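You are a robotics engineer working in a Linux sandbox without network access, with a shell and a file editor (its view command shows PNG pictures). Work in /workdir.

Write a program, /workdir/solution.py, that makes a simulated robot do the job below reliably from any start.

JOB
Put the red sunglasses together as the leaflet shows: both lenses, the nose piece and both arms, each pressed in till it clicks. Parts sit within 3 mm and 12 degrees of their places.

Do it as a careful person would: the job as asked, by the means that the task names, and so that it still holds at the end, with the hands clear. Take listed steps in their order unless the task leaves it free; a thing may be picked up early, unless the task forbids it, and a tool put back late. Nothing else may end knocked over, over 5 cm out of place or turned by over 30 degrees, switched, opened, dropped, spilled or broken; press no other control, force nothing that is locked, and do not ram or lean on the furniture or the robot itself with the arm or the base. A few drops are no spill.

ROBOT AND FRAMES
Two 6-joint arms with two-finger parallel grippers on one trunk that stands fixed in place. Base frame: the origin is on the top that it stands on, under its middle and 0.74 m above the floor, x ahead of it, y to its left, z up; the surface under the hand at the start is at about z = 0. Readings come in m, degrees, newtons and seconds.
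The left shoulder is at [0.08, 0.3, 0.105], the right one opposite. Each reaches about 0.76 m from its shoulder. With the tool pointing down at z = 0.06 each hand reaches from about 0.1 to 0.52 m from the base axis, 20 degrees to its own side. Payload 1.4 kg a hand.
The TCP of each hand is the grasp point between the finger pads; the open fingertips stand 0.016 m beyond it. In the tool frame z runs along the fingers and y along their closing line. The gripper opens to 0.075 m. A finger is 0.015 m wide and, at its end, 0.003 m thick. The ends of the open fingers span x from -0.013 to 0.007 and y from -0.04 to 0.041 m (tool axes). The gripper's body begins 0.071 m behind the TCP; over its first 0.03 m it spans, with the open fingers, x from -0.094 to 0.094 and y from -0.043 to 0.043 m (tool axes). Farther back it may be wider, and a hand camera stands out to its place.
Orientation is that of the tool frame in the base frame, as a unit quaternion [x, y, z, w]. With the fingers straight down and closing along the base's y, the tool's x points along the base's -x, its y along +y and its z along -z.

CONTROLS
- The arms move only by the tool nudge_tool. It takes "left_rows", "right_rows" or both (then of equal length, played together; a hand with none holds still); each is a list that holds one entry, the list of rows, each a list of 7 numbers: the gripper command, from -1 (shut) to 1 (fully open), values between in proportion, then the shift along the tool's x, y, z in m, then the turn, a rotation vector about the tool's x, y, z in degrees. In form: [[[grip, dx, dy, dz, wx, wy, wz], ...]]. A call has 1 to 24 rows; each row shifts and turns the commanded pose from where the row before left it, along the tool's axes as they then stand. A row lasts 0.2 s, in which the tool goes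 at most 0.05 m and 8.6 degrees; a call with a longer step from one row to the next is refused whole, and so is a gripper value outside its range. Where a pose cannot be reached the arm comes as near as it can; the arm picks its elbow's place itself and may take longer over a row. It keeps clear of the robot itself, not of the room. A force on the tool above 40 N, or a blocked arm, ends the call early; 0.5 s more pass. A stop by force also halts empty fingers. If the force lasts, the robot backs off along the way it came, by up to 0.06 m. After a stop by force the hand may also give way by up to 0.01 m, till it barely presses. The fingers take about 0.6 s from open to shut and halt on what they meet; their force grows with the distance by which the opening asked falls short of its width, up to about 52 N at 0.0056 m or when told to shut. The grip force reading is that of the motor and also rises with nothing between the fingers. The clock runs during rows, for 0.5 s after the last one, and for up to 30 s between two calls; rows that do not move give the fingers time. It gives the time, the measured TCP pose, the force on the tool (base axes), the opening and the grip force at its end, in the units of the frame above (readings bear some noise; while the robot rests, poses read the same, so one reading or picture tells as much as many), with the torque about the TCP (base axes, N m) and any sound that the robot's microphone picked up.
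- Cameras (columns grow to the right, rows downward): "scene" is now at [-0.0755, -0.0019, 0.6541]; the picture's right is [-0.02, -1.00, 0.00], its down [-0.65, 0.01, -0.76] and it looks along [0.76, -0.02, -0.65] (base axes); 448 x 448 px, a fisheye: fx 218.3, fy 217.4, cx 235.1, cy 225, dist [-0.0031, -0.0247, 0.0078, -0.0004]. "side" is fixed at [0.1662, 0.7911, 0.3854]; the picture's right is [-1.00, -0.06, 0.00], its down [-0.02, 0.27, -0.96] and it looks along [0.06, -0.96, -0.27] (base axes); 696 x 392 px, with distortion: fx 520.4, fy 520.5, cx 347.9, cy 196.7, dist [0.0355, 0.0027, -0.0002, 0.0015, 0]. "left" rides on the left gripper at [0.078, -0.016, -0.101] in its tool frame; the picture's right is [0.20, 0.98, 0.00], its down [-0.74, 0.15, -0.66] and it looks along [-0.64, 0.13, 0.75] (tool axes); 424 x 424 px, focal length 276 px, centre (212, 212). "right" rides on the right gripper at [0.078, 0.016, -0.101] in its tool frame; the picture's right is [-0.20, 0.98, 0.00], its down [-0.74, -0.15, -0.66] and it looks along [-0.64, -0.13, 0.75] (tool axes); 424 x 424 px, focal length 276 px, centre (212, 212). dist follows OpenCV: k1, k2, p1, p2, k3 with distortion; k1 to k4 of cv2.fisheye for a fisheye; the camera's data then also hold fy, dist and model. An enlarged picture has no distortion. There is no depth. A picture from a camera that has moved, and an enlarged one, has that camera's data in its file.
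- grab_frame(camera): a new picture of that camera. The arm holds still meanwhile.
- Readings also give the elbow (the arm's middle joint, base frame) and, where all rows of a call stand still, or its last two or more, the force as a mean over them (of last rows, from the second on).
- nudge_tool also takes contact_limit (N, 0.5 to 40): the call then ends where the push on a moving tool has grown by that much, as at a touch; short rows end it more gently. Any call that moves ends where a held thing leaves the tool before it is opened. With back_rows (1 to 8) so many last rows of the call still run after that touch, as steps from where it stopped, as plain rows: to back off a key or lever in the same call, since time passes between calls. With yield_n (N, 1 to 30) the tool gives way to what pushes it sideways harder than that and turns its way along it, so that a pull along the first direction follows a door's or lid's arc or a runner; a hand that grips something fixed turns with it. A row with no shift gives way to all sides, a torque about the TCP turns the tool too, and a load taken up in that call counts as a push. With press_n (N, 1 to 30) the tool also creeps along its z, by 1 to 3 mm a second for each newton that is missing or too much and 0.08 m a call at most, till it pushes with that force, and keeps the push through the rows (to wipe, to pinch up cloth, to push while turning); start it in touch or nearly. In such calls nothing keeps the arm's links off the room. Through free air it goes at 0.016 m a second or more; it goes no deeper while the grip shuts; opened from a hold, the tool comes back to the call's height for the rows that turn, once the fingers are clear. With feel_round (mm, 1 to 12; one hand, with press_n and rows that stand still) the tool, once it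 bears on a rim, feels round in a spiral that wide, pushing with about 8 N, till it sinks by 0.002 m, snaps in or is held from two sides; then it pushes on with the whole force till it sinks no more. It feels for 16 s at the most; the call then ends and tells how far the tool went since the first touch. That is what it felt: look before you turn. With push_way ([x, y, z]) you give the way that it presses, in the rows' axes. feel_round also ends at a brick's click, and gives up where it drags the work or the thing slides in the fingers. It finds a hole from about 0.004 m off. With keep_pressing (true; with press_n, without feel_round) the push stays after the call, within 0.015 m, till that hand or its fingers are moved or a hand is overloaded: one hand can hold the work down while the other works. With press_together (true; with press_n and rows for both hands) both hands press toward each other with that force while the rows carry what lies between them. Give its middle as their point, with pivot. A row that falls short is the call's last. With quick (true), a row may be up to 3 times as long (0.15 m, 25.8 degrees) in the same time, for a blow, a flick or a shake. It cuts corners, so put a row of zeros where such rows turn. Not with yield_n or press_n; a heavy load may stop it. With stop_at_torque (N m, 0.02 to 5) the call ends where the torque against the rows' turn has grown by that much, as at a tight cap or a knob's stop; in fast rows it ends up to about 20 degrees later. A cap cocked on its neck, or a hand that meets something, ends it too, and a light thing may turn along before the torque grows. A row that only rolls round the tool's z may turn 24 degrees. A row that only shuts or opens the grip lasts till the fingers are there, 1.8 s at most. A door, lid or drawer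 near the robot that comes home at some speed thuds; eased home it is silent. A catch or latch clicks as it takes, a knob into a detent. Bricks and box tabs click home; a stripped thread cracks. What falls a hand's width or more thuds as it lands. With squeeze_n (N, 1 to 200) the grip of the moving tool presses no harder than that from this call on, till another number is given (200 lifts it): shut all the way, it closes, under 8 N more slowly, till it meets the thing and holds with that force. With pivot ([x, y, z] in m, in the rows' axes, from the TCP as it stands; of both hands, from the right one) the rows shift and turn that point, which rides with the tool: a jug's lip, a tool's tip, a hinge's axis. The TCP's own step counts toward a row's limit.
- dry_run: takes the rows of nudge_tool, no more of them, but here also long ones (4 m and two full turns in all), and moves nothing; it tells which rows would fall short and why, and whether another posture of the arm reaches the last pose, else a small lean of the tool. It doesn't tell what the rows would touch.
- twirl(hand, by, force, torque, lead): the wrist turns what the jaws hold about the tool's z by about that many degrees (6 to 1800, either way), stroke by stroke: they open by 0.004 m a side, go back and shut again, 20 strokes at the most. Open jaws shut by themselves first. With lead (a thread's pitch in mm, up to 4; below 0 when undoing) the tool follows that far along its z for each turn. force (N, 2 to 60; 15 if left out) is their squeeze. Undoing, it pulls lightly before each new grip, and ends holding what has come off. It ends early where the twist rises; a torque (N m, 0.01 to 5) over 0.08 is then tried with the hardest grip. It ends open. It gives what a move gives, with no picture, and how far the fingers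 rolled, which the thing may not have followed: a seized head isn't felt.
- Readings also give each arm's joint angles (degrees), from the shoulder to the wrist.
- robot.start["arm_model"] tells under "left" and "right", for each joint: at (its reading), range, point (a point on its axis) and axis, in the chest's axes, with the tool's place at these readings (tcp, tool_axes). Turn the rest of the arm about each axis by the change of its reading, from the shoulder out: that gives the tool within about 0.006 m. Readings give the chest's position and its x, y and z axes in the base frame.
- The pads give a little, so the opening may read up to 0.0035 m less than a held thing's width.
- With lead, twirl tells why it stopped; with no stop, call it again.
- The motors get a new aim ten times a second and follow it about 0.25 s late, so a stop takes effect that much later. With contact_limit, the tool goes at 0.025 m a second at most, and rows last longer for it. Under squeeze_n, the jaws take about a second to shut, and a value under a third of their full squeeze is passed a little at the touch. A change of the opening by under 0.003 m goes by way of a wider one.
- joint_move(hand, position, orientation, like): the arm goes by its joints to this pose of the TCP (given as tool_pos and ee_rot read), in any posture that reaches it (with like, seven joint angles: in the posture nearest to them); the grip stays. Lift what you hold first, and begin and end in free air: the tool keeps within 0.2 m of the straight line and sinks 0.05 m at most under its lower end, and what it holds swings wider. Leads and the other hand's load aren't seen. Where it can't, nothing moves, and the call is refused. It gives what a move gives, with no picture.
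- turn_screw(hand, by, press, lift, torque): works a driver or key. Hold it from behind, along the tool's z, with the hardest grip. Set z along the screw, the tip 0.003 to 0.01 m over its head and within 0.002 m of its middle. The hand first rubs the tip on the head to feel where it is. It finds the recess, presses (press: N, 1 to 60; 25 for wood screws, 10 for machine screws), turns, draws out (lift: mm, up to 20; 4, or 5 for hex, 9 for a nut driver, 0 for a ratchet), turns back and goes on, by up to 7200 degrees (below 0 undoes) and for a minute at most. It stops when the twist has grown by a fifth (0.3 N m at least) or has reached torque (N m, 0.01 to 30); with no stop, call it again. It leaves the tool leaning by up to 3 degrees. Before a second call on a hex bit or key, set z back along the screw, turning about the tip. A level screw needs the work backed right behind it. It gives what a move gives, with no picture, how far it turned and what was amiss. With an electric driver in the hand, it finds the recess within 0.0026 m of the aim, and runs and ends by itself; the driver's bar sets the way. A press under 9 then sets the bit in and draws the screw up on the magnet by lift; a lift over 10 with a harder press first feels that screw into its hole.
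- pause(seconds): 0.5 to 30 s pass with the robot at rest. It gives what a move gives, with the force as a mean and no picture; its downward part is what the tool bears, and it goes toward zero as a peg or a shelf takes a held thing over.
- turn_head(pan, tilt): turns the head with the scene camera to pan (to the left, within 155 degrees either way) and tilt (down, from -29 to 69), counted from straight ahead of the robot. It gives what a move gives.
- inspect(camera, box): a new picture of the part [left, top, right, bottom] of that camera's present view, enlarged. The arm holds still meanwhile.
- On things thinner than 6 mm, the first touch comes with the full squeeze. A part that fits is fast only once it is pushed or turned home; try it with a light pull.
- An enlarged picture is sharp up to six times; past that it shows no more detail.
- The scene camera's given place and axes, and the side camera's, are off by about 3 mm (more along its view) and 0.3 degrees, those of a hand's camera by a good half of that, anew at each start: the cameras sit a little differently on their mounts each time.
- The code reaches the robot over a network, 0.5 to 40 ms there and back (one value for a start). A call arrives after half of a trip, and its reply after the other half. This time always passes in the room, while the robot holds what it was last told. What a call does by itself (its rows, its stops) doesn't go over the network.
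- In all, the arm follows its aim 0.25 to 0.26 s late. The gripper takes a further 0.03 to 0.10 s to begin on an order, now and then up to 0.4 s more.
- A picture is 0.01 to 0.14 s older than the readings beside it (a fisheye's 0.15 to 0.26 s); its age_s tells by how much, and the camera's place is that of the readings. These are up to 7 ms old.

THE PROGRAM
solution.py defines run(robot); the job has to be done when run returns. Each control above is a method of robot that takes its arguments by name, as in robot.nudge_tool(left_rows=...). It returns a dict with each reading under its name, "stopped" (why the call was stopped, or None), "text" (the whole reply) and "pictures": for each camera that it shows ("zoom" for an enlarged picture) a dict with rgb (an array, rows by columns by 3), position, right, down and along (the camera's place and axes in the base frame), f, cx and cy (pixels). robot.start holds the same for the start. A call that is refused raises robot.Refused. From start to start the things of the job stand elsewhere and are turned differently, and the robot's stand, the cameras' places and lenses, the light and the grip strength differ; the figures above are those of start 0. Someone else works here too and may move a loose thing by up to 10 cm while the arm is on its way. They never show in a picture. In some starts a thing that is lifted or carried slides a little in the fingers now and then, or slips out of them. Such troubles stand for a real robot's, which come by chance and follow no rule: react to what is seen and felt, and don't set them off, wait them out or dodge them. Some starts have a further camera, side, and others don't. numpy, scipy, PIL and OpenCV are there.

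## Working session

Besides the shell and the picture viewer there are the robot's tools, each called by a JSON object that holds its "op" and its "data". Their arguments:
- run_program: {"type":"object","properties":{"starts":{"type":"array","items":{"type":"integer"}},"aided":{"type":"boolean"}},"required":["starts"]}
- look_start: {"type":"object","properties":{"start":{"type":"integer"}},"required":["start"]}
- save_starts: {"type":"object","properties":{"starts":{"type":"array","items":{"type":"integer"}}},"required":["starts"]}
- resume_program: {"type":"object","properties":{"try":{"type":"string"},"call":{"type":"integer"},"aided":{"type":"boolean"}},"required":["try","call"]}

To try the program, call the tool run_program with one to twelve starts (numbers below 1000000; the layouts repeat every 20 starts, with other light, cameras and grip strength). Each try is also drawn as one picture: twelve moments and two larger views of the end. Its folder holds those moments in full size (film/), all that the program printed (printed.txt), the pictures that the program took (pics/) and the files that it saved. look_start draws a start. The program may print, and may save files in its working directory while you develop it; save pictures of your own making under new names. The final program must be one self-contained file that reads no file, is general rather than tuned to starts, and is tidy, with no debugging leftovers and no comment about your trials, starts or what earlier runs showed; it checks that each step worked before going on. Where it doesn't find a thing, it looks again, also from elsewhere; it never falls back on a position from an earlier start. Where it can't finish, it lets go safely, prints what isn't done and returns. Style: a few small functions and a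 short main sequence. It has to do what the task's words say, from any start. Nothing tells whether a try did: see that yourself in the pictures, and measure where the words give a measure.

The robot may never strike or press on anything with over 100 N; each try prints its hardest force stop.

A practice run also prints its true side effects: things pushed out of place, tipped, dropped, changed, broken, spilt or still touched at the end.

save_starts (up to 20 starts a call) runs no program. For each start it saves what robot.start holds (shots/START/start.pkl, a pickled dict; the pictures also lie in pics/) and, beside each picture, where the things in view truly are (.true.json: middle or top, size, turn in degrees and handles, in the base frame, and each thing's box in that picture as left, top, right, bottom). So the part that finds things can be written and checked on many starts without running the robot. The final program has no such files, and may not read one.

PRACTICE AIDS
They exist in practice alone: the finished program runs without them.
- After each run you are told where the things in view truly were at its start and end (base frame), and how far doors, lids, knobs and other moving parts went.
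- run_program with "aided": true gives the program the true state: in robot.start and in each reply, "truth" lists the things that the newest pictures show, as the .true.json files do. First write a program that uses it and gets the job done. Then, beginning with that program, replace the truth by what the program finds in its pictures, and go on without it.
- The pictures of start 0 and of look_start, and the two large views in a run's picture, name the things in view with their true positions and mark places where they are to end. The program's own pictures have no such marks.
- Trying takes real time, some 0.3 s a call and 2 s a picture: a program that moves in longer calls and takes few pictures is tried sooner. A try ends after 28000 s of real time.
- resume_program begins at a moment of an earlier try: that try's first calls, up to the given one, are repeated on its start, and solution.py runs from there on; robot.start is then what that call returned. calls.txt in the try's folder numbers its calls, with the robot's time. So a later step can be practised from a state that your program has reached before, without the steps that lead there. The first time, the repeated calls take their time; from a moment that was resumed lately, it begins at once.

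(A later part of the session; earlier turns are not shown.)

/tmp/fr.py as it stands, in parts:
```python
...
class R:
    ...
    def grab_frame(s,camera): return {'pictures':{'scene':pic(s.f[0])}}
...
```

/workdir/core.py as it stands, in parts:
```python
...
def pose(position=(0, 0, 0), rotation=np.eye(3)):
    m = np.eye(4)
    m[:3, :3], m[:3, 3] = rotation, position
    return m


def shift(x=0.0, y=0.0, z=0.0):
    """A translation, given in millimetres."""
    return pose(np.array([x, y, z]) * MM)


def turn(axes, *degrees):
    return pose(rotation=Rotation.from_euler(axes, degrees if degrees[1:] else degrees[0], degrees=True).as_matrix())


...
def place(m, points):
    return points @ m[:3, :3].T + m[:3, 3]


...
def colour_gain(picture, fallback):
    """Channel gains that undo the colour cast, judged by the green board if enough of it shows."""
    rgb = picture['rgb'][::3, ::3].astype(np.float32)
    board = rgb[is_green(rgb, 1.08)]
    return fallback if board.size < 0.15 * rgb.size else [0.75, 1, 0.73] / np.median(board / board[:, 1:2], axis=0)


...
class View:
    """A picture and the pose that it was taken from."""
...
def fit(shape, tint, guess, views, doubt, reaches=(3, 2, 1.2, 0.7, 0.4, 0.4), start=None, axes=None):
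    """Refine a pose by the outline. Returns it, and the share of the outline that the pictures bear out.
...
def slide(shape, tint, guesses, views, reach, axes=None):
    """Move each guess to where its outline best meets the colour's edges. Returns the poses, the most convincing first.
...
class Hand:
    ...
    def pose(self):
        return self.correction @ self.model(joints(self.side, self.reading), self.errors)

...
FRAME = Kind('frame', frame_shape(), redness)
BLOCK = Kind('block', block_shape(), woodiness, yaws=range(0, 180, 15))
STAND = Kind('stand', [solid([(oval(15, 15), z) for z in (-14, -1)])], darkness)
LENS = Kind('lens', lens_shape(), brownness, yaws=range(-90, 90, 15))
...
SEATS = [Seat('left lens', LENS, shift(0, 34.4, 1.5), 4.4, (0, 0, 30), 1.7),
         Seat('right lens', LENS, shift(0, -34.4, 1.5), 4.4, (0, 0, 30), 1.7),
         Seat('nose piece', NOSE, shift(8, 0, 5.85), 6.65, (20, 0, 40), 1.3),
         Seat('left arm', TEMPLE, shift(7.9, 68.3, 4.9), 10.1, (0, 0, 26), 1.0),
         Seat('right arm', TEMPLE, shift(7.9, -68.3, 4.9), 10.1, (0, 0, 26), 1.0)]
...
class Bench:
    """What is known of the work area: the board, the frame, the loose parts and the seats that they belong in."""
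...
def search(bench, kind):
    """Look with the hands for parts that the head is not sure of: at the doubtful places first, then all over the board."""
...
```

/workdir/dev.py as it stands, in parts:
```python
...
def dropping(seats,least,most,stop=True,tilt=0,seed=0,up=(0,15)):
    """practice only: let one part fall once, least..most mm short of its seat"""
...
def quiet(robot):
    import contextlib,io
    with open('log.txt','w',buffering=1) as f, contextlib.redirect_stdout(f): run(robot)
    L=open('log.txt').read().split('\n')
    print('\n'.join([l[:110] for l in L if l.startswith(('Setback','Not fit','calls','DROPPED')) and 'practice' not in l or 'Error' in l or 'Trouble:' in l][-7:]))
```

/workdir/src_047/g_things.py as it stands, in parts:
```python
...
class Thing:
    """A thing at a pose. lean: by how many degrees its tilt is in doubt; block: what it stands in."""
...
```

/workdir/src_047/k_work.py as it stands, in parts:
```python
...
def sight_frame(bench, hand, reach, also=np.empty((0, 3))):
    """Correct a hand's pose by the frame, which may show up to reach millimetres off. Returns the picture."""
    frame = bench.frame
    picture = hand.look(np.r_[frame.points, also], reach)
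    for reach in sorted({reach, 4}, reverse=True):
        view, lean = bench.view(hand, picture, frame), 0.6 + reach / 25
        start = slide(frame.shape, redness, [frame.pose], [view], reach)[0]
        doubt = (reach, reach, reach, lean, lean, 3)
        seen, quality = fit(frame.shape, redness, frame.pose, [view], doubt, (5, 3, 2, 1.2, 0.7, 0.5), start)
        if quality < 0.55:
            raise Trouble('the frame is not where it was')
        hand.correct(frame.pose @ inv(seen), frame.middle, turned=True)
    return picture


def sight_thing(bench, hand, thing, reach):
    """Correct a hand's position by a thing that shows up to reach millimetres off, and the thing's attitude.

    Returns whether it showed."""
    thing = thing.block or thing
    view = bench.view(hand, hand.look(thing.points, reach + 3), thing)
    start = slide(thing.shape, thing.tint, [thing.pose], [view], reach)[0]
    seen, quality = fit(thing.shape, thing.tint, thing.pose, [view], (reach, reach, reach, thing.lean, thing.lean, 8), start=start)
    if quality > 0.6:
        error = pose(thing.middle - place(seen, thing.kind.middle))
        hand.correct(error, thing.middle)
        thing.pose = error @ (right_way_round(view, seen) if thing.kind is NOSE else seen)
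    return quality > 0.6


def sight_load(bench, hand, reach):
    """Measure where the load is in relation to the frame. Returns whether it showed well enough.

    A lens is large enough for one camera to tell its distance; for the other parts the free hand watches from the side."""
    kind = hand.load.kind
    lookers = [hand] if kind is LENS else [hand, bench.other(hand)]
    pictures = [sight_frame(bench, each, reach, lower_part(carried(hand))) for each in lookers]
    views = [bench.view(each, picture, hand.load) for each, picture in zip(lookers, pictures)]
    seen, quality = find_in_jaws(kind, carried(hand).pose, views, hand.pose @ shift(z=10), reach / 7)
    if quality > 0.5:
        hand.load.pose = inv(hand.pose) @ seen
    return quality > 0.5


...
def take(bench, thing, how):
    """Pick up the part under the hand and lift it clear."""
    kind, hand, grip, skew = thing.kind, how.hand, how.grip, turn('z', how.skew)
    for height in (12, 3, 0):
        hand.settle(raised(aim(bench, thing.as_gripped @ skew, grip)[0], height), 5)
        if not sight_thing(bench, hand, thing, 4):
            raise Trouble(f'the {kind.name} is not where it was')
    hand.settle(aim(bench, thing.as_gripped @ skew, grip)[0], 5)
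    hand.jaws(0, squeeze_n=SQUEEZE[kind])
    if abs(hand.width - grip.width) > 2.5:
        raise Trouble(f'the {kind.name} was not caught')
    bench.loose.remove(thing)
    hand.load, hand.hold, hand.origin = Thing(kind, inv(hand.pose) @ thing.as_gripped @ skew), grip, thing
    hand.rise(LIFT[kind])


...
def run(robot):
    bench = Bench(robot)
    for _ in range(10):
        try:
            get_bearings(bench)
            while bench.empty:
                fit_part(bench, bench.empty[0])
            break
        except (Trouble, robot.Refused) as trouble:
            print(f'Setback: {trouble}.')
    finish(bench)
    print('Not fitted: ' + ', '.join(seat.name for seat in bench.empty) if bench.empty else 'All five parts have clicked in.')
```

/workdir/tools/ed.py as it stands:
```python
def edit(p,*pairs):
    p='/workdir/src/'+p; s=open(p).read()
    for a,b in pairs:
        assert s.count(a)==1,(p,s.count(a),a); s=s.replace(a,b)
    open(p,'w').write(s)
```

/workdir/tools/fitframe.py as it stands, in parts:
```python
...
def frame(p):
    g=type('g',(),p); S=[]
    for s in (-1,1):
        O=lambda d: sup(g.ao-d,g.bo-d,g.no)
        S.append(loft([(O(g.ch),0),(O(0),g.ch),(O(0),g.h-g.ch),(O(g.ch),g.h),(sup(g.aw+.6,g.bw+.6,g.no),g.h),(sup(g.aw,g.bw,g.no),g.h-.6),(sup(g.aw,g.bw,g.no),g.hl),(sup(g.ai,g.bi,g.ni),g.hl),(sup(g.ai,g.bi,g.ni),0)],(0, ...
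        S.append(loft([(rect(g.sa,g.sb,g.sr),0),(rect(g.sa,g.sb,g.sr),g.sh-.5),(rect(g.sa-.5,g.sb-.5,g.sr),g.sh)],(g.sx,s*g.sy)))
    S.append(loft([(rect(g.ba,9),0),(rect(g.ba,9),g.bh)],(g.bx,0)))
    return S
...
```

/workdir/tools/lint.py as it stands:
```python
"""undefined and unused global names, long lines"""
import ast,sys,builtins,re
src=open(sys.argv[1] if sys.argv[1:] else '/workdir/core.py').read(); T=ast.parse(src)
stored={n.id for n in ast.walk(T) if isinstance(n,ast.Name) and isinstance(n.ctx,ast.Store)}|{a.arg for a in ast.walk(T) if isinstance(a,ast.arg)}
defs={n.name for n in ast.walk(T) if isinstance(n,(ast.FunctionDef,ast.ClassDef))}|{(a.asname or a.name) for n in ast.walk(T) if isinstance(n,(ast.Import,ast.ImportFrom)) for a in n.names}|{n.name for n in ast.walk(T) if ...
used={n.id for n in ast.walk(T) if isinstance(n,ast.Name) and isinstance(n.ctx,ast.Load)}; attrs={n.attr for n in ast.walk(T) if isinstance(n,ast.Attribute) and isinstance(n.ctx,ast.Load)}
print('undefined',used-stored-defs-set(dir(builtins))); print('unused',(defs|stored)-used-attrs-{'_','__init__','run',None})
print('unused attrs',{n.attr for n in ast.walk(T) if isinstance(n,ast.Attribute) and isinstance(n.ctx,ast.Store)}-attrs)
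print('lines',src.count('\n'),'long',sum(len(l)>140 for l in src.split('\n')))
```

View /workdir/view/a.png

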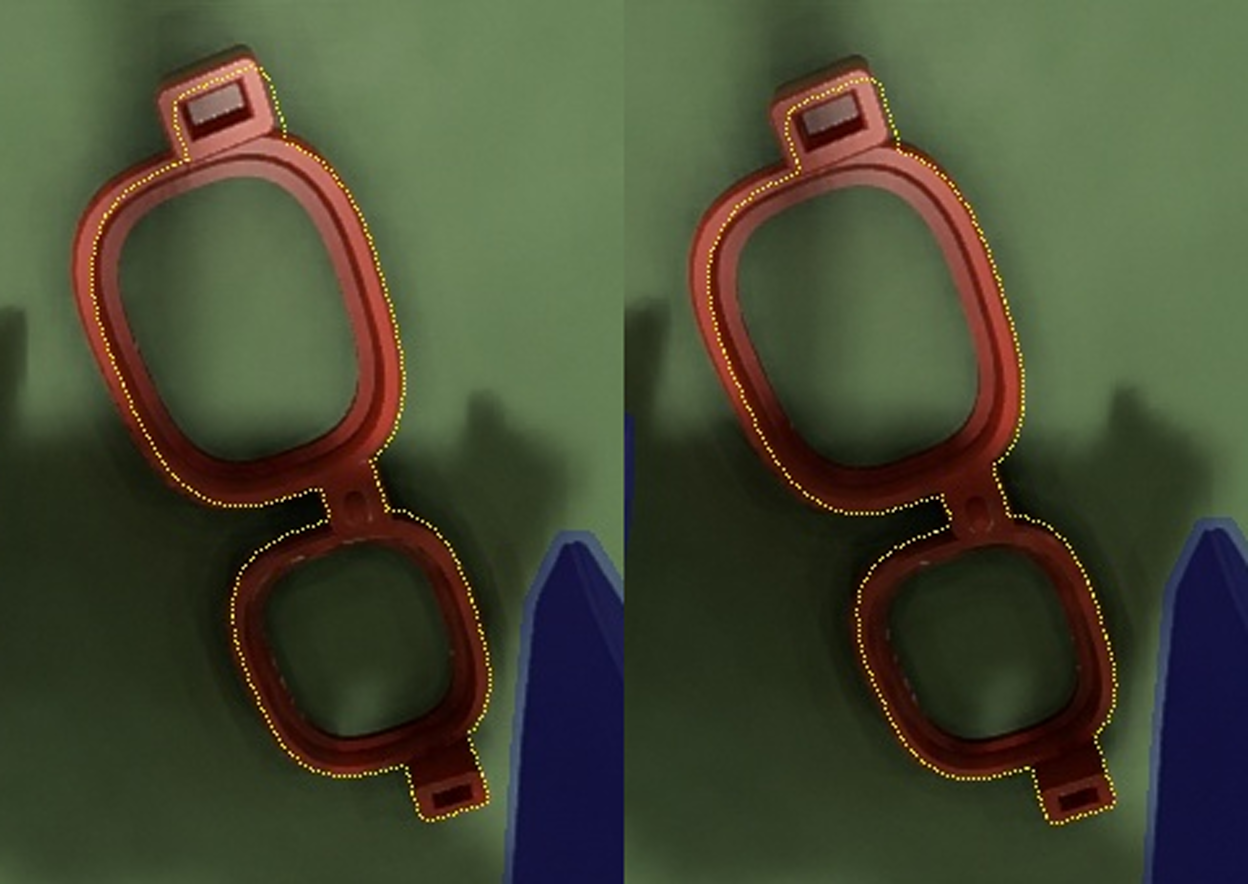

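```bash
cd /workdir && ls runs/047_start178/pics | head -30; head -20 runs/047_start178/calls.txt | cut -c1-160; cat runs/047_start178/pics/$(ls runs/047_start178/pics | grep json | sed -n 12p); cat src/g_things.py | sed -n 1,80p
```

```text
000_left.json
000_left.png
000_right.json
000_right.png
000_scene.json
000_scene.png
000_side.json
000_side.png
002_scene.json
002_scene.png
003_zoom.json
003_zoom.png
004_zoom.json
004_zoom.png
005_zoom.json
005_zoom.png
006_zoom.json
006_zoom.png
007_zoom.json
007_zoom.png
008_zoom.json
008_zoom.png
010_zoom.json
010_zoom.png
015_zoom.json
015_zoom.png
021_scene.json
021_scene.png
022_zoom.json
022_zoom.png
1 1.1 s turn_head
2 1.1 s grab_frame
3 1.2 s inspect
4 1.3 s inspect
5 1.4 s inspect
6 1.5 s inspect
7 1.6 s inspect
8 1.7 s inspect
9 4.4 s nudge_tool
10 4.4 s inspect
11 7.1 s nudge_tool
12 9.2 s nudge_tool
13 11.9 s nudge_tool
14 11.9 s inspect
15 16.1 s nudge_tool
16 16.8 s nudge_tool
17 18.9 s nudge_tool
18 19.9 s turn_head
19 19.9 s grab_frame
20 20.0 s inspect
{"position": [0.3202, 0.2816, 0.2352], "right": [-0.2081, 0.9781, -0.0038], "down": [0.7405, 0.16, 0.6527], "along": [0.6391, 0.133, -0.7576], "f": 489.0, "cx": 220.0, "cy": 210.2, "age_s": 0.045}

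# ---------------------------------------------------------------- the things of the job

def filled(shape, spacing=4):
    """Points all over a shape's surface, about so many millimetres apart."""
    points = []
    for grid in shape:
        count = int(norm(np.diff(grid, axis=0), axis=2).max() / MM / spacing * 2) + 2
        rings = np.linspace(grid[:-1], grid[1:], count).reshape(-1, *grid.shape[1:])
        count = int(norm(grid - np.roll(grid, 1, 1), axis=2).max() / MM / spacing * 2) + 2
        points.append(np.linspace(rings, np.roll(rings, 1, 1), count).reshape(-1, 3))
    return thinned(np.concatenate(points), spacing)


class Kind:
    """How a sort of thing looks, and in which attitudes it can lie on a level surface."""

    def __init__(self, name, shape, tint, attitudes=(np.eye(4),), yaws=range(0, 360, 15)):
        self.name, self.shape, self.tint, self.yaws = name, shape, tint, yaws
        self.points = filled(shape)
        self.middle = (self.points.min(0) + self.points.max(0)) / 2
        self.radius = norm(self.points - self.middle, axis=1).max() / MM
        self.rests = [pose(-place(m, self.middle) * [1, 1, 0] - place(m, self.points).min(0) * [0, 0, 1]) @ m for m in attitudes]


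class Thing:
    """A thing at a pose. lean: by how many degrees its tilt is in doubt; block: what it stands in."""

    def __init__(self, kind, at, lean=1.0, block=None):
        self.kind, self.pose, self.lean, self.block = kind, at, lean, block
        self.shape = temple_shape(BLOCK_DEPTH) if block else kind.shape

    @property
    def middle(self):
        return place(self.pose, self.kind.middle)

    @property
    def points(self):
        return place(self.pose, self.kind.points)

    @property
    def balls(self):
        return balls_on(self.kind.points[~in_rims(self.kind.points, 0.5)] if self.kind is FRAME else self.kind.points, self.pose)

    @property
    def tint(self):
        """On the bare table a shadow looks as grey as the nose piece does."""
        return blueness if self.kind is NOSE and self.points[:, 2].min() < BOARD_TOP / 2 else self.kind.tint

    @property
    def leans(self):
        return max(rest[2, :3] @ self.pose[2, :3] for rest in self.kind.rests) < np.cos(np.radians(5))

    @property
    def as_gripped(self):
        """The pose that grips refer to: a lens is taken as if it lay level."""
        if self.kind is not LENS:
            return self.pose
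        return pose((*self.middle[:2], self.points[:, 2].min())) @ turn('z', heading(self.pose))

    def lies_on(self, other):
        return KDTree(other.points[:, :2]).query(self.points[:, :2])[0].min() < 2 * MM


def in_rims(points, margin):
    """Which of these points, given in the frame's axes, lie within the rims or so many millimetres round them."""
    x, y = abs(points[..., 0]) / MM, abs(points[..., 1]) / MM
    return (x / (24 + margin)) ** 3 + (abs(y - 34.4) / (30 + margin)) ** 3 < 1


FRAME = Kind('frame', frame_shape(), redness)
BLOCK = Kind('block', block_shape(), woodiness, yaws=range(0, 180, 15))
STAND = Kind('stand', [solid([(oval(15, 15), z) for z in (-14, -1)])], darkness)
LENS = Kind('lens', lens_shape(), brownness, yaws=range(-90, 90, 15))
NOSE = Kind('nose piece', nose_shape(), greyness, [np.eye(4), turn('x', 180)] + [turn('zx', -a * 6.7, a * 90) for a in (1, -1)])
TEMPLE = Kind('arm', temple_shape(), red_or_black, [turn('x', 90), turn('x', -90)], range(0, 360, 6))
LOOKALIKES = {FRAME: (LENS, NOSE, TEMPLE, BLOCK, STAND), LENS: (LENS,), NOSE: (STAND,), TEMPLE: (FRAME, TEMPLE), BLOCK: ()}
LEANS = {LENS: (13, 28), NOSE: (24,), TEMPLE: (5,)}
STAND_HEIGHT, BLOCK_FLOOR, BLOCK_DEPTH, RIM_HEIGHT = 14, 4, 26, 5.85
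```

```bash
cd /workdir && cat > /tmp/first.py <<'E'
import sys,glob,json,re,time
sys.path.insert(0,'/workdir')
from core import *
from PIL import Image
from multiprocessing import Pool
def load(j):
    d=json.load(open(j)); d['rgb']=np.array(Image.open(j[:-5]+'.png').convert('RGB')); return d
def cases(run):
    try: L=open(run+'/log.txt').read()
    except: return []
    m=re.search(r'survey frame \[\s*([-\d.]+)\s+([-\d.]+)\s+([-\d.]+)\] (-?\d+)',L)
    if not m: return []
    P=shift(*map(float,m.groups()[:3]))@turn('z',float(m[4]))
    js=sorted(glob.glob(run+'/pics/*_zoom.json')); out=[]; hand=[j for j in js if json.load(open(j))['position'][2]<0.5]
    for j in hand[1:4:2]:
        d=json.load(open(j))
        if abs(abs(d['position'][1])-.283)>.01 or abs(d['position'][0]-.32)>.01: out.append((j,P))
    return out
def one(c):
    j,P=c; p=load(j); v=View(p,None,colour_gain(p,1)); reach=40; lean=.6+reach/25; res=[]
    mid=pose(place(P,FRAME.middle))
    for yaws,reaches in (((0,),(5,3,2,1.2,.7,.5)),((0,),(9,7,5,3,2,1.2,.7,.5)),((-4,-2,0,2,4),(5,3,2,1.2,.7,.5)),((-3,0,3),(8,5,3,2,1.2,.7,.5))):
        t=time.process_time()
        s=slide(FRAME.shape,redness,[P@turn('z',y) for y in yaws],[v],reach)[0]
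        m,q=fit(FRAME.shape,redness,P,[v],(reach,reach,reach,lean,lean,3),reaches,s)
        res.append((q,time.process_time()-t))
    return j,res
if __name__=='__main__':
    C=[c for r in sorted(glob.glob('runs/036*')+glob.glob('runs/04[01457]*')) for c in cases(r)]
    R=Pool(8).map(one,C); Q=np.array([[x[0] for x in r] for j,r in R]); print(len(C))
    print(np.percentile(Q,[0,2,5,25,50],axis=0).round(2)); print(np.mean([[x[1] for x in r] for j,r in R],0))
    for i in np.argsort(Q.min(1))[:14]: print(R[i][0],Q[i].round(2))
E
nproc; OMP_NUM_THREADS=1 python3 /tmp/first.py
```

```text
2
132
[[0.51 0.7  0.51 0.7 ]
 [0.56 0.71 0.56 0.71]
 [0.65 0.71 0.63 0.71]
 [0.79 0.82 0.79 0.82]
 [0.91 0.92 0.91 0.92]]
[0.04484853 0.05461067 0.08446421 0.06983315]
runs/044_start172/pics/022_zoom.json [0.58 0.94 0.51 0.94]
runs/047_start178/pics/015_zoom.json [0.51 0.9  0.51 0.9 ]
runs/045_start178/pics/016_zoom.json [0.52 0.9  0.6  0.9 ]
runs/047_start178/pics/033_zoom.json [0.56 0.91 0.56 0.91]
runs/045_start178/pics/034_zoom.json [0.56 0.92 0.56 0.92]
runs/040_start118/pics/015_zoom.json [0.56 0.96 0.56 0.96]
runs/047_start238/pics/018_zoom.json [0.59 0.96 0.59 0.96]
runs/036_start101/pics/026_zoom.json [0.88 0.88 0.65 0.88]
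runs/047_start183/pics/025_zoom.json [0.7 0.7 0.7 0.7]
runs/045_start182/pics/014_zoom.json [0.7 0.7 0.7 0.7]
runs/044_start164/pics/024_zoom.json [0.7 0.7 0.7 0.7]
runs/041_start120/pics/015_zoom.json [0.71 0.71 0.71 0.71]
runs/045_start175/pics/023_zoom.json [0.71 0.71 0.71 0.71]
runs/041_start122/pics/023_zoom.json [0.71 0.71 0.71 0.71]
```

```bash
cd /workdir && grep -n "def off" -A4 dbg.py; grep -n "def offset" -A6 src/a_head.py; cat > /tmp/held.py <<'E'
import glob,re,numpy as np,collections
D=collections.defaultdict(list)
def vec(s): return np.array(s.split(),float)
for f in sorted(glob.glob('runs/036*/log.txt')+glob.glob('runs/04[01457]*/log.txt')):
    t=None
    for l in open(f):
        if 'fit_part' in l: seat=l.split('fit_part')[1].strip().split()[-1]
        m=re.search(r'take w ([\d.]+) held \[(.*?)\] \[(.*?)\]',l)
        if m: t=vec(m[2]); last=None
        m=re.search(r'sight_load (\w+) .* held \[(.*?)\] \[(.*?)\]',l)
        if m and m[1]=='True': last=vec(m[2])
        if 'clicks' in l and t is not None and last is not None: D[seat].append((*t,*last)); t=None
for k,v in D.items():
    v=np.array(v); print(k,len(v),'take mean/sd',v[:,:3].mean(0).round(2),v[:,:3].std(0).round(2),'seen',v[:,3:].mean(0).round(2),v[:,3:].std(0).round(2),'slope',[np.polyfit(v[:,i],v[:,3+i],1)[0].round(2) for i in range(3)])
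E
python3 /tmp/held.py; grep -n "take\|sight_load\|_load" runs/047_start191/log.txt | sed -n 18,40p
```

```text
6:def off(a,b):
7-    o=offset(a,b); return f"{np.round(o[:3]*1000,2)} {np.round(np.degrees(o[3:]),1)}"
8-def overlay(view,items,scale=1.5):
9-    im=cv2.resize(view.picture['rgb'],None,fx=scale,fy=scale,interpolation=cv2.INTER_CUBIC)
10-    for (shape,m),col in zip(items,[(255,255,0),(0,255,255),(255,0,255),(255,255,255)]*3):
49:def offset(a, b):
50-    """The shift and rotation vector that lead from pose a to pose b, in the axes of a."""
51-    m = inv(a) @ b
52-    return np.r_[m[:3, 3], Rotation.from_matrix(m[:3, :3]).as_rotvec()]
53-
54-
55-def apart(a, b):
lens 132 take mean/sd [-0.04  0.01  0.05] [0.56 0.51 0.38] seen [ 0.15 -0.11  0.04] [0.25 0.98 1.46] slope [np.float64(0.18), np.float64(0.68), np.float64(0.78)]
piece 63 take mean/sd [ 0.02  0.08 -0.12] [0.6  0.61 0.77] seen [0.11 0.03 0.54] [1.24 0.32 1.06] slope [np.float64(0.62), np.float64(0.33), np.float64(0.71)]
arm 126 take mean/sd [-0.11  0.15 -0.17] [0.79 0.51 0.64] seen [ 0.2  -0.04  0.98] [0.99 0.3  1.03] slope [np.float64(0.86), np.float64(0.0), np.float64(1.07)]
78:   056_load l q0.44 [ 0.78 -1.28  0.51] [0.  0.2 3. ]
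79:[192 t233] sight_load True err [21.73 -1.22 42.29] [0.2 1.1 3.2] held [0.48 0.68 3.35] [0.4 3.9 3.3]
80:   059_load l q0.58 [-0.58  0.   -0.26] [-0.   0.   0.1]
81:   060_load l q0.58 [-0.58  0.   -0.26] [-0.   0.   0.1]
82:[195 t237] sight_load True err [-0.69  0.49  8.67] [0.4 0.2 0.4] held [-0.12  0.65  3.13] [0.4 3.9 3.3]
83:   063_load l q0.74 [-0.82  0.02 -0.05] [0. 0. 0.]
84:   064_load l q0.74 [-0.83  0.02 -0.05] [0. 0. 0.]
85:[198 t239] sight_load True err [-0.76  0.46  9.02] [ 0.  -0.2  0.3] held [-0.95  0.62  3.14] [0.4 4.  3.4]
86:   067_load l q0.89 [-0.4  -0.01 -0.01] [-0.   0.1  0. ]
87:[201 t241] sight_load True err [0.17 0.93 8.73] [-0.  -0.2 -0.3] held [-1.34  0.59  3.16] [0.4 4.  3.4]
88:   070_load l q0.91 [-0.23 -0.04  0.07] [-0.   0.   0.1]
89:[204 t244] sight_load True err [0.11 0.78 8.48] [-0.  -0.2  0. ] held [-1.56  0.54  3.24] [0.4 4.1 3.5]
90:   073_load l q0.91 [-0.1   0.02 -0.15] [ 0.   0.  -0.1]
91:[207 t245] sight_load True err [ 0.25 -0.08  9.47] [-0.   0.1 -0.1] held [-1.67  0.55  3.1 ] [0.4 4.1 3.4]
101:[240 t281] take w 5.0 held [0.16 0.54 0.17] [ 0.1 -0.  -0.2]
106:   084_load l q0.80 [ 1.73 -0.15  1.77] [0.1 1.8 0.2]
107:[247 t289] sight_load True err [ 0.37 -4.15 29.88] [-0.4  0.6 -0.5] held [1.25 0.3  2.24] [ 0.   2.8 -0.3]
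108:   087_load l q0.88 [-0.09 -0.18 -0.1 ] [-0.1  0.  -0. ]
109:[250 t291] sight_load True err [-0.94  2.43 10.19] [ 0.4  0.5 -0.1] held [ 0.97  0.05 -2.09] [-0.1  2.6 -0.7]
110:   090_load l q1.00 [ 0.11  0.01 -0.15] [ 0. -0. -0.]
111:[253 t294] sight_load True err [0.28 0.28 8.78] [0.1 0.1 0.2] held [ 1.07  0.06 -2.25] [-0.   2.6 -0.7]
121:[285 t331] take w 4.9 held [ 0.22 -0.45  0.19] [ 0.  -0.  -0.3]
126:   101_load r q0.53 [1.73 0.41 1.23] [-0.1  0.1 -0.5]
```

```bash
cd /workdir && grep -H "_thing . q0\.[0-6]" runs/04[0-7]_*/log.txt runs/036*/log.txt | sed 's/log.txt://; s/runs\///' | cut -c1-110
```

```text
040_start113/   068_thing r q0.69 [ 0.87 -0.55 -0.77] [-0.7 -1.1  0.8]
040_start113/   069_thing r q0.68 [-0.03  0.45  0.77] [ 0.4  0.  -1.5]
040_start113/   070_thing r q0.69 [ 0.03 -0.44  0.38] [-0.1  0.  -0.3]
040_start116/   049_thing l q0.00 [ 0.  0. -0.] [-0. -0. -0.]
040_start117/   033_thing r q0.66 [-0.7   0.14  0.1 ] [-0.4 -0.  -0.4]
040_start117/   034_thing r q0.65 [-0.15 -0.2  -0.41] [0.  0.  0.1]
040_start117/   035_thing r q0.69 [ 0.01 -0.01  0.41] [ 0.1  0.  -0.1]
040_start123/   050_thing l q0.37 [ 1.87  2.29 -0.86] [-0.2 -0.2  1.6]
040_start123/   052_thing l q0.42 [ 0.32  1.05 -0.47] [ 0.1 -0.1  2.1]
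040_start123/   054_thing l q0.49 [ 0.3   1.09 -1.26] [0.7 0.1 0.8]
040_start123/   056_thing l q0.41 [ 0.45  1.3  -0.64] [ 0.  -0.   2.3]
040_start123/   059_thing l q0.41 [ 0.35  0.83 -0.23] [-0.1 -0.   2.5]
040_start123/   060_thing l q0.69 [0.4  0.65 0.  ] [0.5 0.3 0.1]
040_start123/   061_thing l q0.36 [ 0.25  0.77 -0.3 ] [ 0.4 -0.1  1.7]
040_start123/   063_thing l q0.35 [ 0.74  1.08 -0.62] [-0.  -0.2  1.9]
040_start123/   065_thing l q0.51 [-0.39  0.59 -0.62] [1.5 0.1 0.5]
040_start123/   067_thing l q0.44 [-0.8   1.53  1.45] [-0.2 -0.2  0.4]
040_start123/   068_thing l q0.69 [-0.09 -0.25  0.17] [ 0.2  0.1 -1.2]
040_start123/   069_thing l q0.41 [ 0.22  0.74 -0.51] [ 0.1 -0.1  2. ]
041_start138/   035_thing l q0.00 [0. 0. 0.] [-0.  0.  0.]
041_start141/   035_thing l q0.00 [ 0. -0.  0.] [ 0. -0. -0.]
044_start168/   038_thing l q0.02 [2.91 0.12 2.26] [0.  0.  0.1]
044_start173/   039_thing l q0.00 [0. 0. 0.] [ 0. -0.  0.]
045_start178/   036_thing l q0.00 [-0.  0.  0.] [0. 0. 0.]
045_start178/   042_thing l q0.68 [-0.76  2.73 -1.33] [-0.5  1.1  0.1]
045_start178/   043_thing l q0.68 [ 0.39  0.07 -0.09] [0.6 0.1 0.2]
045_start178/   051_thing l q0.65 [-0.06  1.94  0.25] [0.9 0.1 0.3]
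045_start178/   054_thing l q0.67 [ 0.1   1.57 -0.05] [1.3 1.  0.3]
045_start178/   062_thing l q0.69 [-0.26  1.39 -0.25] [1.2 0.9 0.6]
047_start203/   041_thing l q0.00 [0. 0. 0.] [-0.  0.  0.]
047_start203/   046_thing r q0.59 [ 0.08 -0.51  0.78] [-0.6 -0.4  0.3]
036_start100/   071_thing r q0.00 [0. 0. 0.] [ 0.  0. -0.]
036_start102/   059_thing r q0.00 [-0.  0.  0.] [-0. -0.  0.]
036_start111/   079_thing l q0.62 [2.07 2.72 2.78] [-0.2 -0.  -0.9]
```

```bash
cd /workdir && python3 - <<'E'
import sys; sys.path.insert(0,'tools')
from ed import edit
edit('k_work.py',
("""        doubt = (reach, reach, reach, lean, lean, 3)
        seen, quality = fit(frame.shape, redness, frame.pose, [view], doubt, (5, 3, 2, 1.2, 0.7, 0.5), start)
""","""        doubt, stages = (reach, reach, reach, lean, lean, 3), (9, 7) * (reach > 20) + (5, 3, 2, 1.2, 0.7, 0.5)
        seen, quality = fit(frame.shape, redness, frame.pose, [view], doubt, stages, start)
"""),
("""    if quality > 0.6:
        error = pose(thing""","""    if quality > 0.5:
        error = pose(thing"""),
("""    return quality > 0.6
""","""    return quality > 0.5
"""),
("""    hand.load, hand.hold, hand.origin = Thing(kind, inv(hand.pose) @ thing.as_gripped @ skew), grip, thing
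""","""    held = inv(hand.pose) @ thing.as_gripped @ skew
    centred = pose((0, -(held @ grip.pose)[1, 3], 0)) @ held
    hand.load, hand.hold, hand.origin = Thing(kind, centred), grip, thing
"""))
E
sh tools/build.sh; python3 tools/lint.py; diff <(cat src_047/*.py) core.py; sed -n 80,160p src/g_things.py; cat tools/wrapper.py; cat /tmp/sol_drop.py
```

```text
undefined set()
unused set()
unused attrs set()
lines 1530 long 0
1211,1212c1211,1212
<         doubt = (reach, reach, reach, lean, lean, 3)
<         seen, quality = fit(frame.shape, redness, frame.pose, [view], doubt, (5, 3, 2, 1.2, 0.7, 0.5), start)
---
>         doubt, stages = (reach, reach, reach, lean, lean, 3), (9, 7) * (reach > 20) + (5, 3, 2, 1.2, 0.7, 0.5)
>         seen, quality = fit(frame.shape, redness, frame.pose, [view], doubt, stages, start)
1227c1227
<     if quality > 0.6:
---
>     if quality > 0.5:
1231c1231
<     return quality > 0.6
---
>     return quality > 0.5
1342c1342,1344
<     hand.load, hand.hold, hand.origin = Thing(kind, inv(hand.pose) @ thing.as_gripped @ skew), grip, thing
---
>     held = inv(hand.pose) @ thing.as_gripped @ skew
>     centred = pose((0, -(held @ grip.pose)[1, 3], 0)) @ held
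>     hand.load, hand.hold, hand.origin = Thing(kind, centred), grip, thing
STAND_HEIGHT, BLOCK_FLOOR, BLOCK_DEPTH, RIM_HEIGHT = 14, 4, 26, 5.85

# entry: the height over the seat at which a part meets the frame; clear: a place over the seat where it shows against
# the board; play: how far off it may be and still find its way in. In millimetres.
Seat = namedtuple('Seat', 'name kind pose entry clear play')
SEATS = [Seat('left lens', LENS, shift(0, 34.4, 1.5), 4.4, (0, 0, 30), 1.7),
         Seat('right lens', LENS, shift(0, -34.4, 1.5), 4.4, (0, 0, 30), 1.7),
         Seat('nose piece', NOSE, shift(8, 0, 5.85), 6.65, (20, 0, 40), 1.3),
         Seat('left arm', TEMPLE, shift(7.9, 68.3, 4.9), 10.1, (0, 0, 26), 1.0),
         Seat('right arm', TEMPLE, shift(7.9, -68.3, 4.9), 10.1, (0, 0, 26), 1.0)]


def pinch(tips, tilt):
    """The tool's pose with the lowest corners of its fingertips at this pose, tilted about its closing line."""
    return tips @ DOWN @ shift(z=-7.5 * abs(np.sin(np.radians(tilt)))) @ turn('y', tilt) @ shift(z=-16)


class Grip:
    """A way to hold a part: the tool's pose in the part's frame, the widths held and opened to, and a price.

    final: whether the part can be fitted in it; give: how many millimetres higher it still catches; skews: turns from
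    which shutting the jaws brings the part into it; roll: how the part is tipped when it is set down."""

    def __init__(self, tool, width, opening, price, final, give, skews=(0,), roll=np.eye(4)):
        self.pose, self.width, self.opening, self.price = tool, width, opening, price
        self.final, self.give, self.skews, self.roll = final, give, skews, roll


def span(points, tool):
    """The width in millimetres of what the shutting jaws would meet of these points."""
    x, y, z = place(inv(tool), points).T / MM
    between_pads = y[(abs(x) < 8) & (z < 15)]
    return np.ptp(between_pads) if len(between_pads) else 0


def lens_grips():
    """Across the short way or, to get it out of a corner, any other way."""
    grips = []
    for yaw, opening, price in ((90, 54, 0), (-90, 54, 0), (90, 46, 4), (70, 54, 8), (110, 54, 8), (45, 60, 12), (135, 60, 12),
                                (0, 60, 6), (20, 60, 10), (160, 60, 10)):
        tool = pinch(shift(z=0.3) @ turn('z', yaw), 0)
        grips.append(Grip(tool, span(corners(LENS.shape), tool) - 0.8, opening, price, not price, 7, (0, 180)))
    return grips


def nose_grips():
    """Across the head: upright or tilted, with the jaws wide or narrow. Only one way round can the camera see the wings."""
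    return [Grip(pinch(shift(z=4 - abs(tilt) / 20) @ turn('z', yaw), tilt), 13.2, opening, (34 - opening + abs(tilt)) / 3,
                 yaw == 0, 4 - abs(tilt) / 12, skews)
            for yaw, tilt in itertools.product((0, 180), (0, 15, -15, 28, -28))
            for opening, skews in ((34, (0, 12, -12)), (24, (0,)))]


def endways_grips():
    """From the nose piece's head to both wing tips or to one: to move it as it lies or, tilted one way to take it and
    the other way to leave it, to let it topple onto its next face."""
    grips, moves, topples = [], [(0, 0), (20, 20), (-20, -20)], [(30, -32), (-30, 32)]
    for rest, yaw, tilts in [*itertools.product(NOSE.rests, (90, -90), moves + topples),
                             *itertools.product(NOSE.rests[:2], (67, 113, -67, -113), moves)]:
        take, leave = (inv(rest) @ pinch(shift(z=1.5) @ turn('z', yaw), tilt) for tilt in tilts)
        tipped = rest @ leave @ inv(take)
        lands = max(NOSE.rests, key=lambda other: other[2, :3] @ tipped[2, :3])
        if lands[2, 2] >= rest[2, 2]:
            roll = inv(lands) @ pose(-place(tipped, NOSE.points).min(0) * [0, 0, 1]) @ tipped
            grips.append(Grip(take, 27, 40, 10 + abs(abs(yaw) - 90) / 4, False, 4, roll=roll))
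    return grips


def temple_grips():
    """Across the flat of a standing arm; across the edges of one that lies, leaning far over its tip."""
    standing = [Grip(pinch(shift(-3, 0, 69) @ turn('z', yaw), tilt), 4.6, 60, yaw / 20 - tilt / 3, True, 1)
                for yaw in (0, 180) for tilt in (0, -10, -20)]
    lying = [Grip(pinch(shift(z=62) @ turn('zxz', -90, 90, yaw) @ shift(z=-2.55), tilt), 8.5, 30, 30 + tilt / 3, True, 1.5)
             for yaw in (0, 180) for tilt in (-35, -27)]
    return standing + lying


GRIPS = {LENS: lens_grips(), NOSE: nose_grips() + endways_grips(), TEMPLE: temple_grips()}
SQUEEZE = {LENS: 20, NOSE: 30, TEMPLE: 40}
import sys; sys.path.insert(0,'/workdir')
from dev import quiet as run
import sys; sys.path.insert(0,'/workdir')
from dev import dropping
run=dropping(['nose piece'],0,60,tilt=15,up=(-8,5))
```

```bash
cd /workdir && grep -n "Setback\|survey\|back_off\|plan \|look_closely" runs/045_start178/log.txt | sed -n 6,40p | cut -c1-200; grep -n "turn_head" runs/045_start178/calls.txt | head; ls /tmp/sol*.py tools/
```

```text
31:[84 t103] plan right grip 0 skew 0 at [ 244.  -177.8   22. ] [0.  0.1 1.1] stop False
50:[134 t159] plan left grip 8 skew 0 at [84.2 77.4  0. ] [   0.     0.  -155.7] stop False
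56:[142 t174] look_closely 
57:Setback: the nose piece is not where it was.
58:[142 t174] back_off 
59:[153] survey frame [274. -28.   8.] -0; arm [ 355. -168.   12.] -0; arm [355. 113.  12.] 1 hints [('nose piece', array([102., 178.,   7.])), ('nose piece', array([  32., -263.,    7.])), ('nose pie
64:[155 t198] look_closely nose piece [104.2 172.8   0.2] [  -0.6    1.9 -106.8]
65:[155 t198] plan left grip 0 skew -12 at [104.2 172.8   0.2] [  -0.6    1.9 -106.8] stop False
74:Setback: the left hand fell short.
75:[166 t222] back_off 
76:[177] survey frame [274. -28.   8.] -0; arm [ 355. -168.   12.] -0; arm [355. 113.  12.] 1 hints [('nose piece', array([102., 178.,   7.])), ('nose piece', array([  32., -263.,    7.])), ('nose pie
80:[179 t238] look_closely nose piece [103.  173.    0.2] [  -0.6    1.6 -106.6]
81:[179 t238] plan left grip 0 skew -12 at [103.  173.    0.2] [  -0.6    1.6 -106.6] stop False
89:Setback: the left hand fell short.
90:[187 t256] back_off 
91:[199] survey frame [274. -28.   8.] -0; arm [ 355. -168.   12.] -0; arm [355. 113.  12.] 1 hints [('nose piece', array([102., 178.,   7.])), ('nose piece', array([  32., -264.,    7.])), ('nose pie
96:[201 t273] look_closely nose piece [102.4 172.8   0.1] [  -0.3    1.2 -106.6]
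97:[201 t273] plan left grip 0 skew -12 at [102.4 172.8   0.1] [  -0.3    1.2 -106.6] stop False
105:Setback: the left hand fell short.
106:[209 t294] back_off 
107:[221] survey frame [274. -28.   8.] -0; arm [ 355. -168.   12.] -0; arm [355. 113.  12.] 1 hints [('nose piece', array([102., 178.,   7.])), ('nose piece', array([  32., -264.,    7.])), ('nose pi
112:[223 t311] look_closely nose piece [102.2 172.5   0.1] [  -0.3    0.9 -106.3]
113:[223 t311] plan left grip 0 skew -12 at [102.2 172.5   0.1] [  -0.3    0.9 -106.3] stop False
119:Setback: the left hand fell short.
120:[231 t332] back_off 
121:[242] survey frame [274. -28.   8.] -0; arm [ 355. -168.   12.] -0; arm [355. 113.  12.] 1 hints [('nose piece', array([102., 178.,   7.])), ('nose piece', array([  32., -264.,    7.])), ('nose pi
126:[244 t349] look_closely nose piece [102.3 172.9   0.1] [  -1.2    1.1 -106.1]
127:[244 t349] plan left grip 0 skew -12 at [102.3 172.9   0.1] [  -1.2    1.1 -106.1] stop False
137:Setback: the left hand fell short.
138:[258 t373] back_off 
139:[269] survey frame [274. -28.   8.] -0; arm [ 355. -168.   12.] -0; arm [355. 113.  12.] 1 hints [('nose piece', array([102., 179.,   7.])), ('nose piece', array([  32., -264.,    7.])), ('nose pi
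144:[271 t389] look_closely nose piece [101.9 172.5   0.2] [  -0.2    2.4 -106.2]
145:[271 t389] plan left grip 0 skew -12 at [101.9 172.5   0.2] [  -0.2    2.4 -106.2] stop False
154:Setback: the left hand fell short.
155:[284 t413] back_off 
1:1 1.1 s turn_head
17:17 22.8 s turn_head
146:146 189.5 s turn_head
170:170 229.9 s turn_head
192:192 264.7 s turn_head
214:214 302.3 s turn_head
235:235 340.4 s turn_head
262:262 381.0 s turn_head
289:289 421.9 s turn_head
312:312 460.9 s turn_head
/tmp/sol_drop.py

tools/:
build.sh
cover.py
ed.py
errmodel.py
fake.py
fitframe.py
fitshape.py
held.py
lint.py
mont.py
plantest.py
qs.py
shapefit.py
slides.py
surveytest.py
svy.py
t.py
takes.py
truths.py
viewtest.py
wrapper.py
```

```bash
cd /workdir && cat > /tmp/sol_resume.py <<'E'
import sys; sys.path.insert(0,'/workdir')
import dev, core
from core import *
class R:
    def __init__(s,r):
        s.r=r; s.Refused=r.Refused; pics={}
        for c in ('left','right'):
            st=r.grab_frame(camera=c); pics.update(st['pictures'])
        s.start=dict(r.pause(seconds=0.5),pictures=pics)
    def __getattr__(s,n): return getattr(s.r,n)
_s=Bench.survey
def survey(b):
    first=b.frame is None
    if first: b.empty=list(SEATS[2:])
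    _s(b)
    if first:
        b.seated=[Thing(LENS,b.frame.pose@s.pose) for s in SEATS[:2]]
        b.fixtures=[f for f in b.fixtures if f.kind is BLOCK]+[Thing(STAND,b.frame.pose@shift(-31,y,14)) for y in (150,-150)]
Bench.survey=survey
def run(robot): dev.quiet(R(robot))
E
cp /tmp/sol_resume.py solution.py; python3 -c "import solution"; sed -n 143,147p runs/045_start178/calls.txt
```

```text
143 183.2 s nudge_tool
144 187.2 s nudge_tool
145 188.5 s nudge_tool
146 189.5 s turn_head
147 189.5 s grab_frame
```

{"op": "resume_program", "data": {"try": "045_start178", "call": 145}}

```text
start 178: the program ran to its end; ended at 491 s after 258 calls; force stops 0; side effects: none; picture: runs/048_start178/film.png
truly, at the start (base frame, m): dark lens middle [0.244, 0.12, 0.024], turned -90.0 degrees; sunglasses arm middle [0.347, 0.112, 0.08], turned -90.0 degrees; dark lens middle [0.244, -0.18, 0.024], turned -90.0 degrees; sunglasses arm middle [0.347, -0.168, 0.08], turned -90.0 degrees; nose piece middle [0.091, 0.078, 0.007], turned 115.0 degrees; green work board middle [0.334, -0.03, 0.019], turned -90.0 degrees; sunglasses frame middle [0.274, -0.03, 0.016], turned -90.0 degrees; leaflet middle [0.633, -0.044, 0.133], turned -92.0 degrees; folded grey t-shirt middle [0.15, 0.648, 0.029], turned -89.0 degrees
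truly, at the end (base frame, m): dark lens middle [0.273, 0.004, 0.012], turned -90.0 degrees; sunglasses arm middle [0.274, 0.038, 0.081], turned -90.0 degrees; dark lens middle [0.273, -0.065, 0.012], turned -91.0 degrees; sunglasses arm middle [0.273, -0.099, 0.081], turned -88.0 degrees; nose piece middle [0.274, -0.03, 0.021], turned -92.0 degrees; green work board middle [0.334, -0.03, 0.019], turned -90.0 degrees; sunglasses frame middle [0.273, -0.03, 0.016], turned -91.0 degrees; leaflet middle [0.633, -0.044, 0.133], turned -92.0 degrees
Setback: the left hand was stopped.
Setback: the left hand fell short.
calls 255 t 491.1 cpu 50
```

```bash
cd /workdir && grep -v "_load\|_frame" runs/048_start178/log.txt | cut -c1-220 | head -70
```

```text
[8] survey frame [274. -28.   8.] -0; arm [ 355. -168.   12.] -0; arm [355. 113.  12.] 1 hints [('nose piece', array([102., 178.,   7.])), ('nose piece', array([ 159., -330.,    7.]))]
[13 t202] go_and_watch left [281.6  14.7  81.6] [-179.9  -10.4   59.9]
[20 t214] go_and_watch right [245.7 -53.2  83.3] [ 179.5   -9.5 -119.3]
[21 t214] fit_part  nose piece
[26 t224] go_and_watch left [ 44.9 147.8  77.7] [ 180.    -9.6 -165.2]
   005_close nose piece q0.90 [106.  174.9   0.2] [  -0.8    2.2 -106.8]
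[27 t224] look_closely nose piece [106.  174.9   0.2] [  -0.8    2.2 -106.8]
[27 t224] plan left grip 52 skew 0 at [106.  174.9   0.2] [  -0.8    2.2 -106.8] stop [366.1  -3.6   8. ] [  0.    0.  150.2]
[27 t224] hover 
[31 t238] go_and_watch left [ 46.5 149.3  80. ] [-179.9   -9.8 -164.7]
   006_thing l q0.86 [-1.83  2.03 -2.71] [ 0.3  0.  -0.1]
[33] !! nudge_tool None ["left hand out of reach, approached as far as the arm can: row 2 (row 2: the arm would meet the robot's body; short by 0.005 m and 4.0 degrees)"] [-1.6, 0.6, -0.7] [1.8, 0.3, 0.4]
[34] !! nudge_tool None ["left hand out of reach, approached as far as the arm can: row 1 (row 1: the arm would meet the robot's body; short by 0.009 m and 7.0 degrees)"] [-2.1, 0.5, -0.5] [2.0, 1.1, 0.3]
Setback: the left hand was stopped.
[34 t239] back_off 
[44] survey frame [274. -28.   8.] -0; arm [ 355. -168.   12.] -0; arm [355. 113.  12.] 1 hints [('nose piece', array([102., 178.,   7.])), ('nose piece', array([ 249., -178.,   15.]))]
[44 t246] fit_part  nose piece
[45 t251] go_and_watch left [ 53.4 135.7  80. ] [-179.9   -9.9 -150.7]
   007_close nose piece q0.93 [105.1 173.6   0.1] [  -0.2    1.2 -107.2]
[46 t251] look_closely nose piece [105.1 173.6   0.1] [  -0.2    1.2 -107.2]
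[46 t251] plan left grip 53 skew 0 at [105.1 173.6   0.1] [  -0.2    1.2 -107.2] stop [366.2 -43.6   8. ] [  0.    0.  150.2]
[46 t251] hover 
[50 t264] go_and_watch left [ 57.2 134.7  79.5] [-179.7  -10.1 -149.5]
   008_thing l q0.89 [-0.78  1.04 -1.42] [-0.   0.1  0.6]
[52] !! nudge_tool None ["left hand out of reach, approached as far as the arm can: row 5 (row 5: the arm would meet the robot's body; short by 0.007 m and 7.0 degrees)"] [-0.6, -1.0, 0.3] [0.8, 0.6, -0.2]
[53] !! nudge_tool None ["left hand out of reach, approached as far as the arm can: row 1 (row 1: the arm would meet the robot's body; short by 0.006 m and 7.0 degrees)"] [0.5, -1.5, 0.0] [0.6, 0.4, 0.3]
[54] !! nudge_tool None ["left hand out of reach, approached as far as the arm can: row 1 (row 1: the arm would meet the robot's body; short by 0.007 m and 7.0 degrees)"] [-0.1, -2.0, -0.3] [0.0, 0.0, -0.5]
[55] !! nudge_tool None ["left hand out of reach, approached as far as the arm can: row 1 (row 1: the arm would meet the robot's body; short by 0.006 m and 7.0 degrees)"] [0.9, -2.3, -1.1] [0.7, 0.5, 0.1]
Setback: the left hand fell short.
[55 t268] back_off 
[65] survey frame [274. -28.   8.] -0; arm [ 355. -168.   12.] -0; arm [355. 113.  12.] 1 hints [('nose piece', array([102., 179.,   7.])), ('nose piece', array([ 249., -178.,   15.]))]
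[65 t274] fit_part  nose piece
[66 t280] go_and_watch left [ 54.3 135.6  78.3] [-179.8   -9.9 -150.6]
   009_close nose piece q0.92 [104.8 173.6   0.3] [  -0.4    3.1 -106.7]
[67 t280] look_closely nose piece [104.8 173.6   0.3] [  -0.4    3.1 -106.7]
[67 t280] plan right grip 18 skew 12 at [104.8 173.6   0.3] [  -0.4    3.1 -106.7] stop [366.2 -43.6   8. ] [  0.    0.  150.2]
[67 t280] hover 
[73 t301] go_and_watch right [198.1  64.4  56.8] [-179.1   24.8  -44.5]
   010_thing r q0.89 [ -0.81 -14.79  -5.16] [-0.7 -2.4 -2.4]
   011_thing r q0.98 [ 3.49 -0.02  2.16] [-0.2 -0.6  1.3]
   012_thing r q1.00 [ 0.42 -0.08  0.39] [-0.3 -0.2  0.2]
   013_thing r q0.99 [-0.17 -1.28  0.76] [0.2 0.  0.2]
   014_thing r q0.99 [-0.01 -0.44 -0.96] [-0. -0. -0.]
[93 t317] take w 12.2 held [-0.73 -0.04  0.88] [0.  0.4 0.3]
[93 t317] set_down right
[104 t332] plan right grip 0 skew 0 at [366.2 -43.6   8. ] [  0.    0.  150.2] stop False
[104 t332] hover 
   015_thing r q0.88 [-1.92 -0.64 -2.24] [-0.4  0.1 -3. ]
   016_thing r q0.83 [-1.28  0.19  0.62] [-0.1  0.3 -0.5]
   017_thing r q0.80 [ 1.48 -0.76 -0.1 ] [-0.4  0.7 -0.3]
   018_thing r q0.78 [-0.09  0.19 -0.33] [ 0.1  0.4 -0.1]
[128 t355] take w 12.6 held [-0.77 -0.04  0.88] [-0.1  0.2 -0. ]
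[132 t364] go_and_watch left [203.6 128.  110.8] [-179.8   24.9  104.9]
[151] !! nudge_tool None ['heard: snap'] [0.9, -0.4, -0.1] [4.3, 3.2, 8.4]
[151 t380] clicks 5 True heard: snap F [4.3, 3.2, 8.4] [282.6 -27.5  31.7] [ 179.3   -0.  -179.9]
[155 t385] fit_part  left arm
[155 t385] plan left grip 1 skew 0 at [354.6 113.1  12. ] [-0.7 -0.4  0.7] stop False
[155 t385] hover 
   041_thing l q0.94 [ 1.19 -7.28 -1.65] [ 0.1 -0.5  0. ]
   042_thing l q0.88 [-0.56 -1.4   0.24] [ 0.4 -0.8  0.1]
   043_thing l q0.83 [ 0.01  0.19 -0.17] [ 0.4 -0.9  0.1]
   044_thing l q0.82 [ 0.5  -0.    0.12] [ 0.1 -0.6  0.2]
[180 t410] take w 5.1 held [-0.02  0.04 -1.01] [ 0.  -0.1  0. ]
[187 t419] go_and_watch right [ 249.7 -173.1  130.2] [179.7  24.9 -90.1]
[200] !! nudge_tool None ['heard: snap'] [2.1, -1.3, 6.4] [1.4, -0.1, 1.5]
[200 t429] clicks 5 True heard: snap F [2.1, -1.3, 6.4] [270.9  40.5  98.1] [-179.8   13.8 -179.6]
[203 t434] fit_part  right arm
[203 t434] plan right grip 0 skew 0 at [ 355.3 -168.2   12. ] [-1.5 -0.3 -0.4] stop False
[203 t434] hover 
   061_thing r q1.00 [-3.21 -0.01 -2.49] [-0.6  0.   1.1]
```

```bash
cd /workdir; for f in $(grep -l DROPPED runs/*/log.txt); do echo "$f $(grep DROPPED $f | cut -c1-60) | setbacks $(grep -c Setback $f) | $(grep 'All five\|Not fitted' $f | tail -1 | cut -c1-50)"; done | grep -i " arm "; grep -l "slipped" runs/*/log.txt runs/*/printed.txt | wc -l; grep -h "slipped" runs/*/log.txt runs/04[2]*/printed.txt | sort | uniq -c
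```

```text
37
     20 Setback: the lens slipped out.
```

```bash
cd /workdir && python3 - <<'E'
import sys; sys.path.insert(0,'tools')
from ed import edit
edit('k_work.py',("    for _ in range(10):\n        try:\n            get_bearings","    for _ in range(14):\n        try:\n            get_bearings"))
E
sh tools/build.sh; python3 tools/lint.py; cat > /tmp/sol_armdrop.py <<'E'
import sys; sys.path.insert(0,'/workdir')
from dev import dropping
run=dropping(['left arm','right arm'],10,70,stop=False,tilt=3,up=(0,10))
E
cp /tmp/sol_armdrop.py solution.py; python3 -c "import solution"; for f in $(grep -l "slipped" runs/*/log.txt); do grep "fit_part\|slipped" $f | grep -B1 slipped | head -1 | sed 's/.*fit_part//' ; done | sort | uniq -c
```

```text
undefined set()
unused set()
unused attrs set()
lines 1530 long 0
      9   left lens
     10   right lens
```

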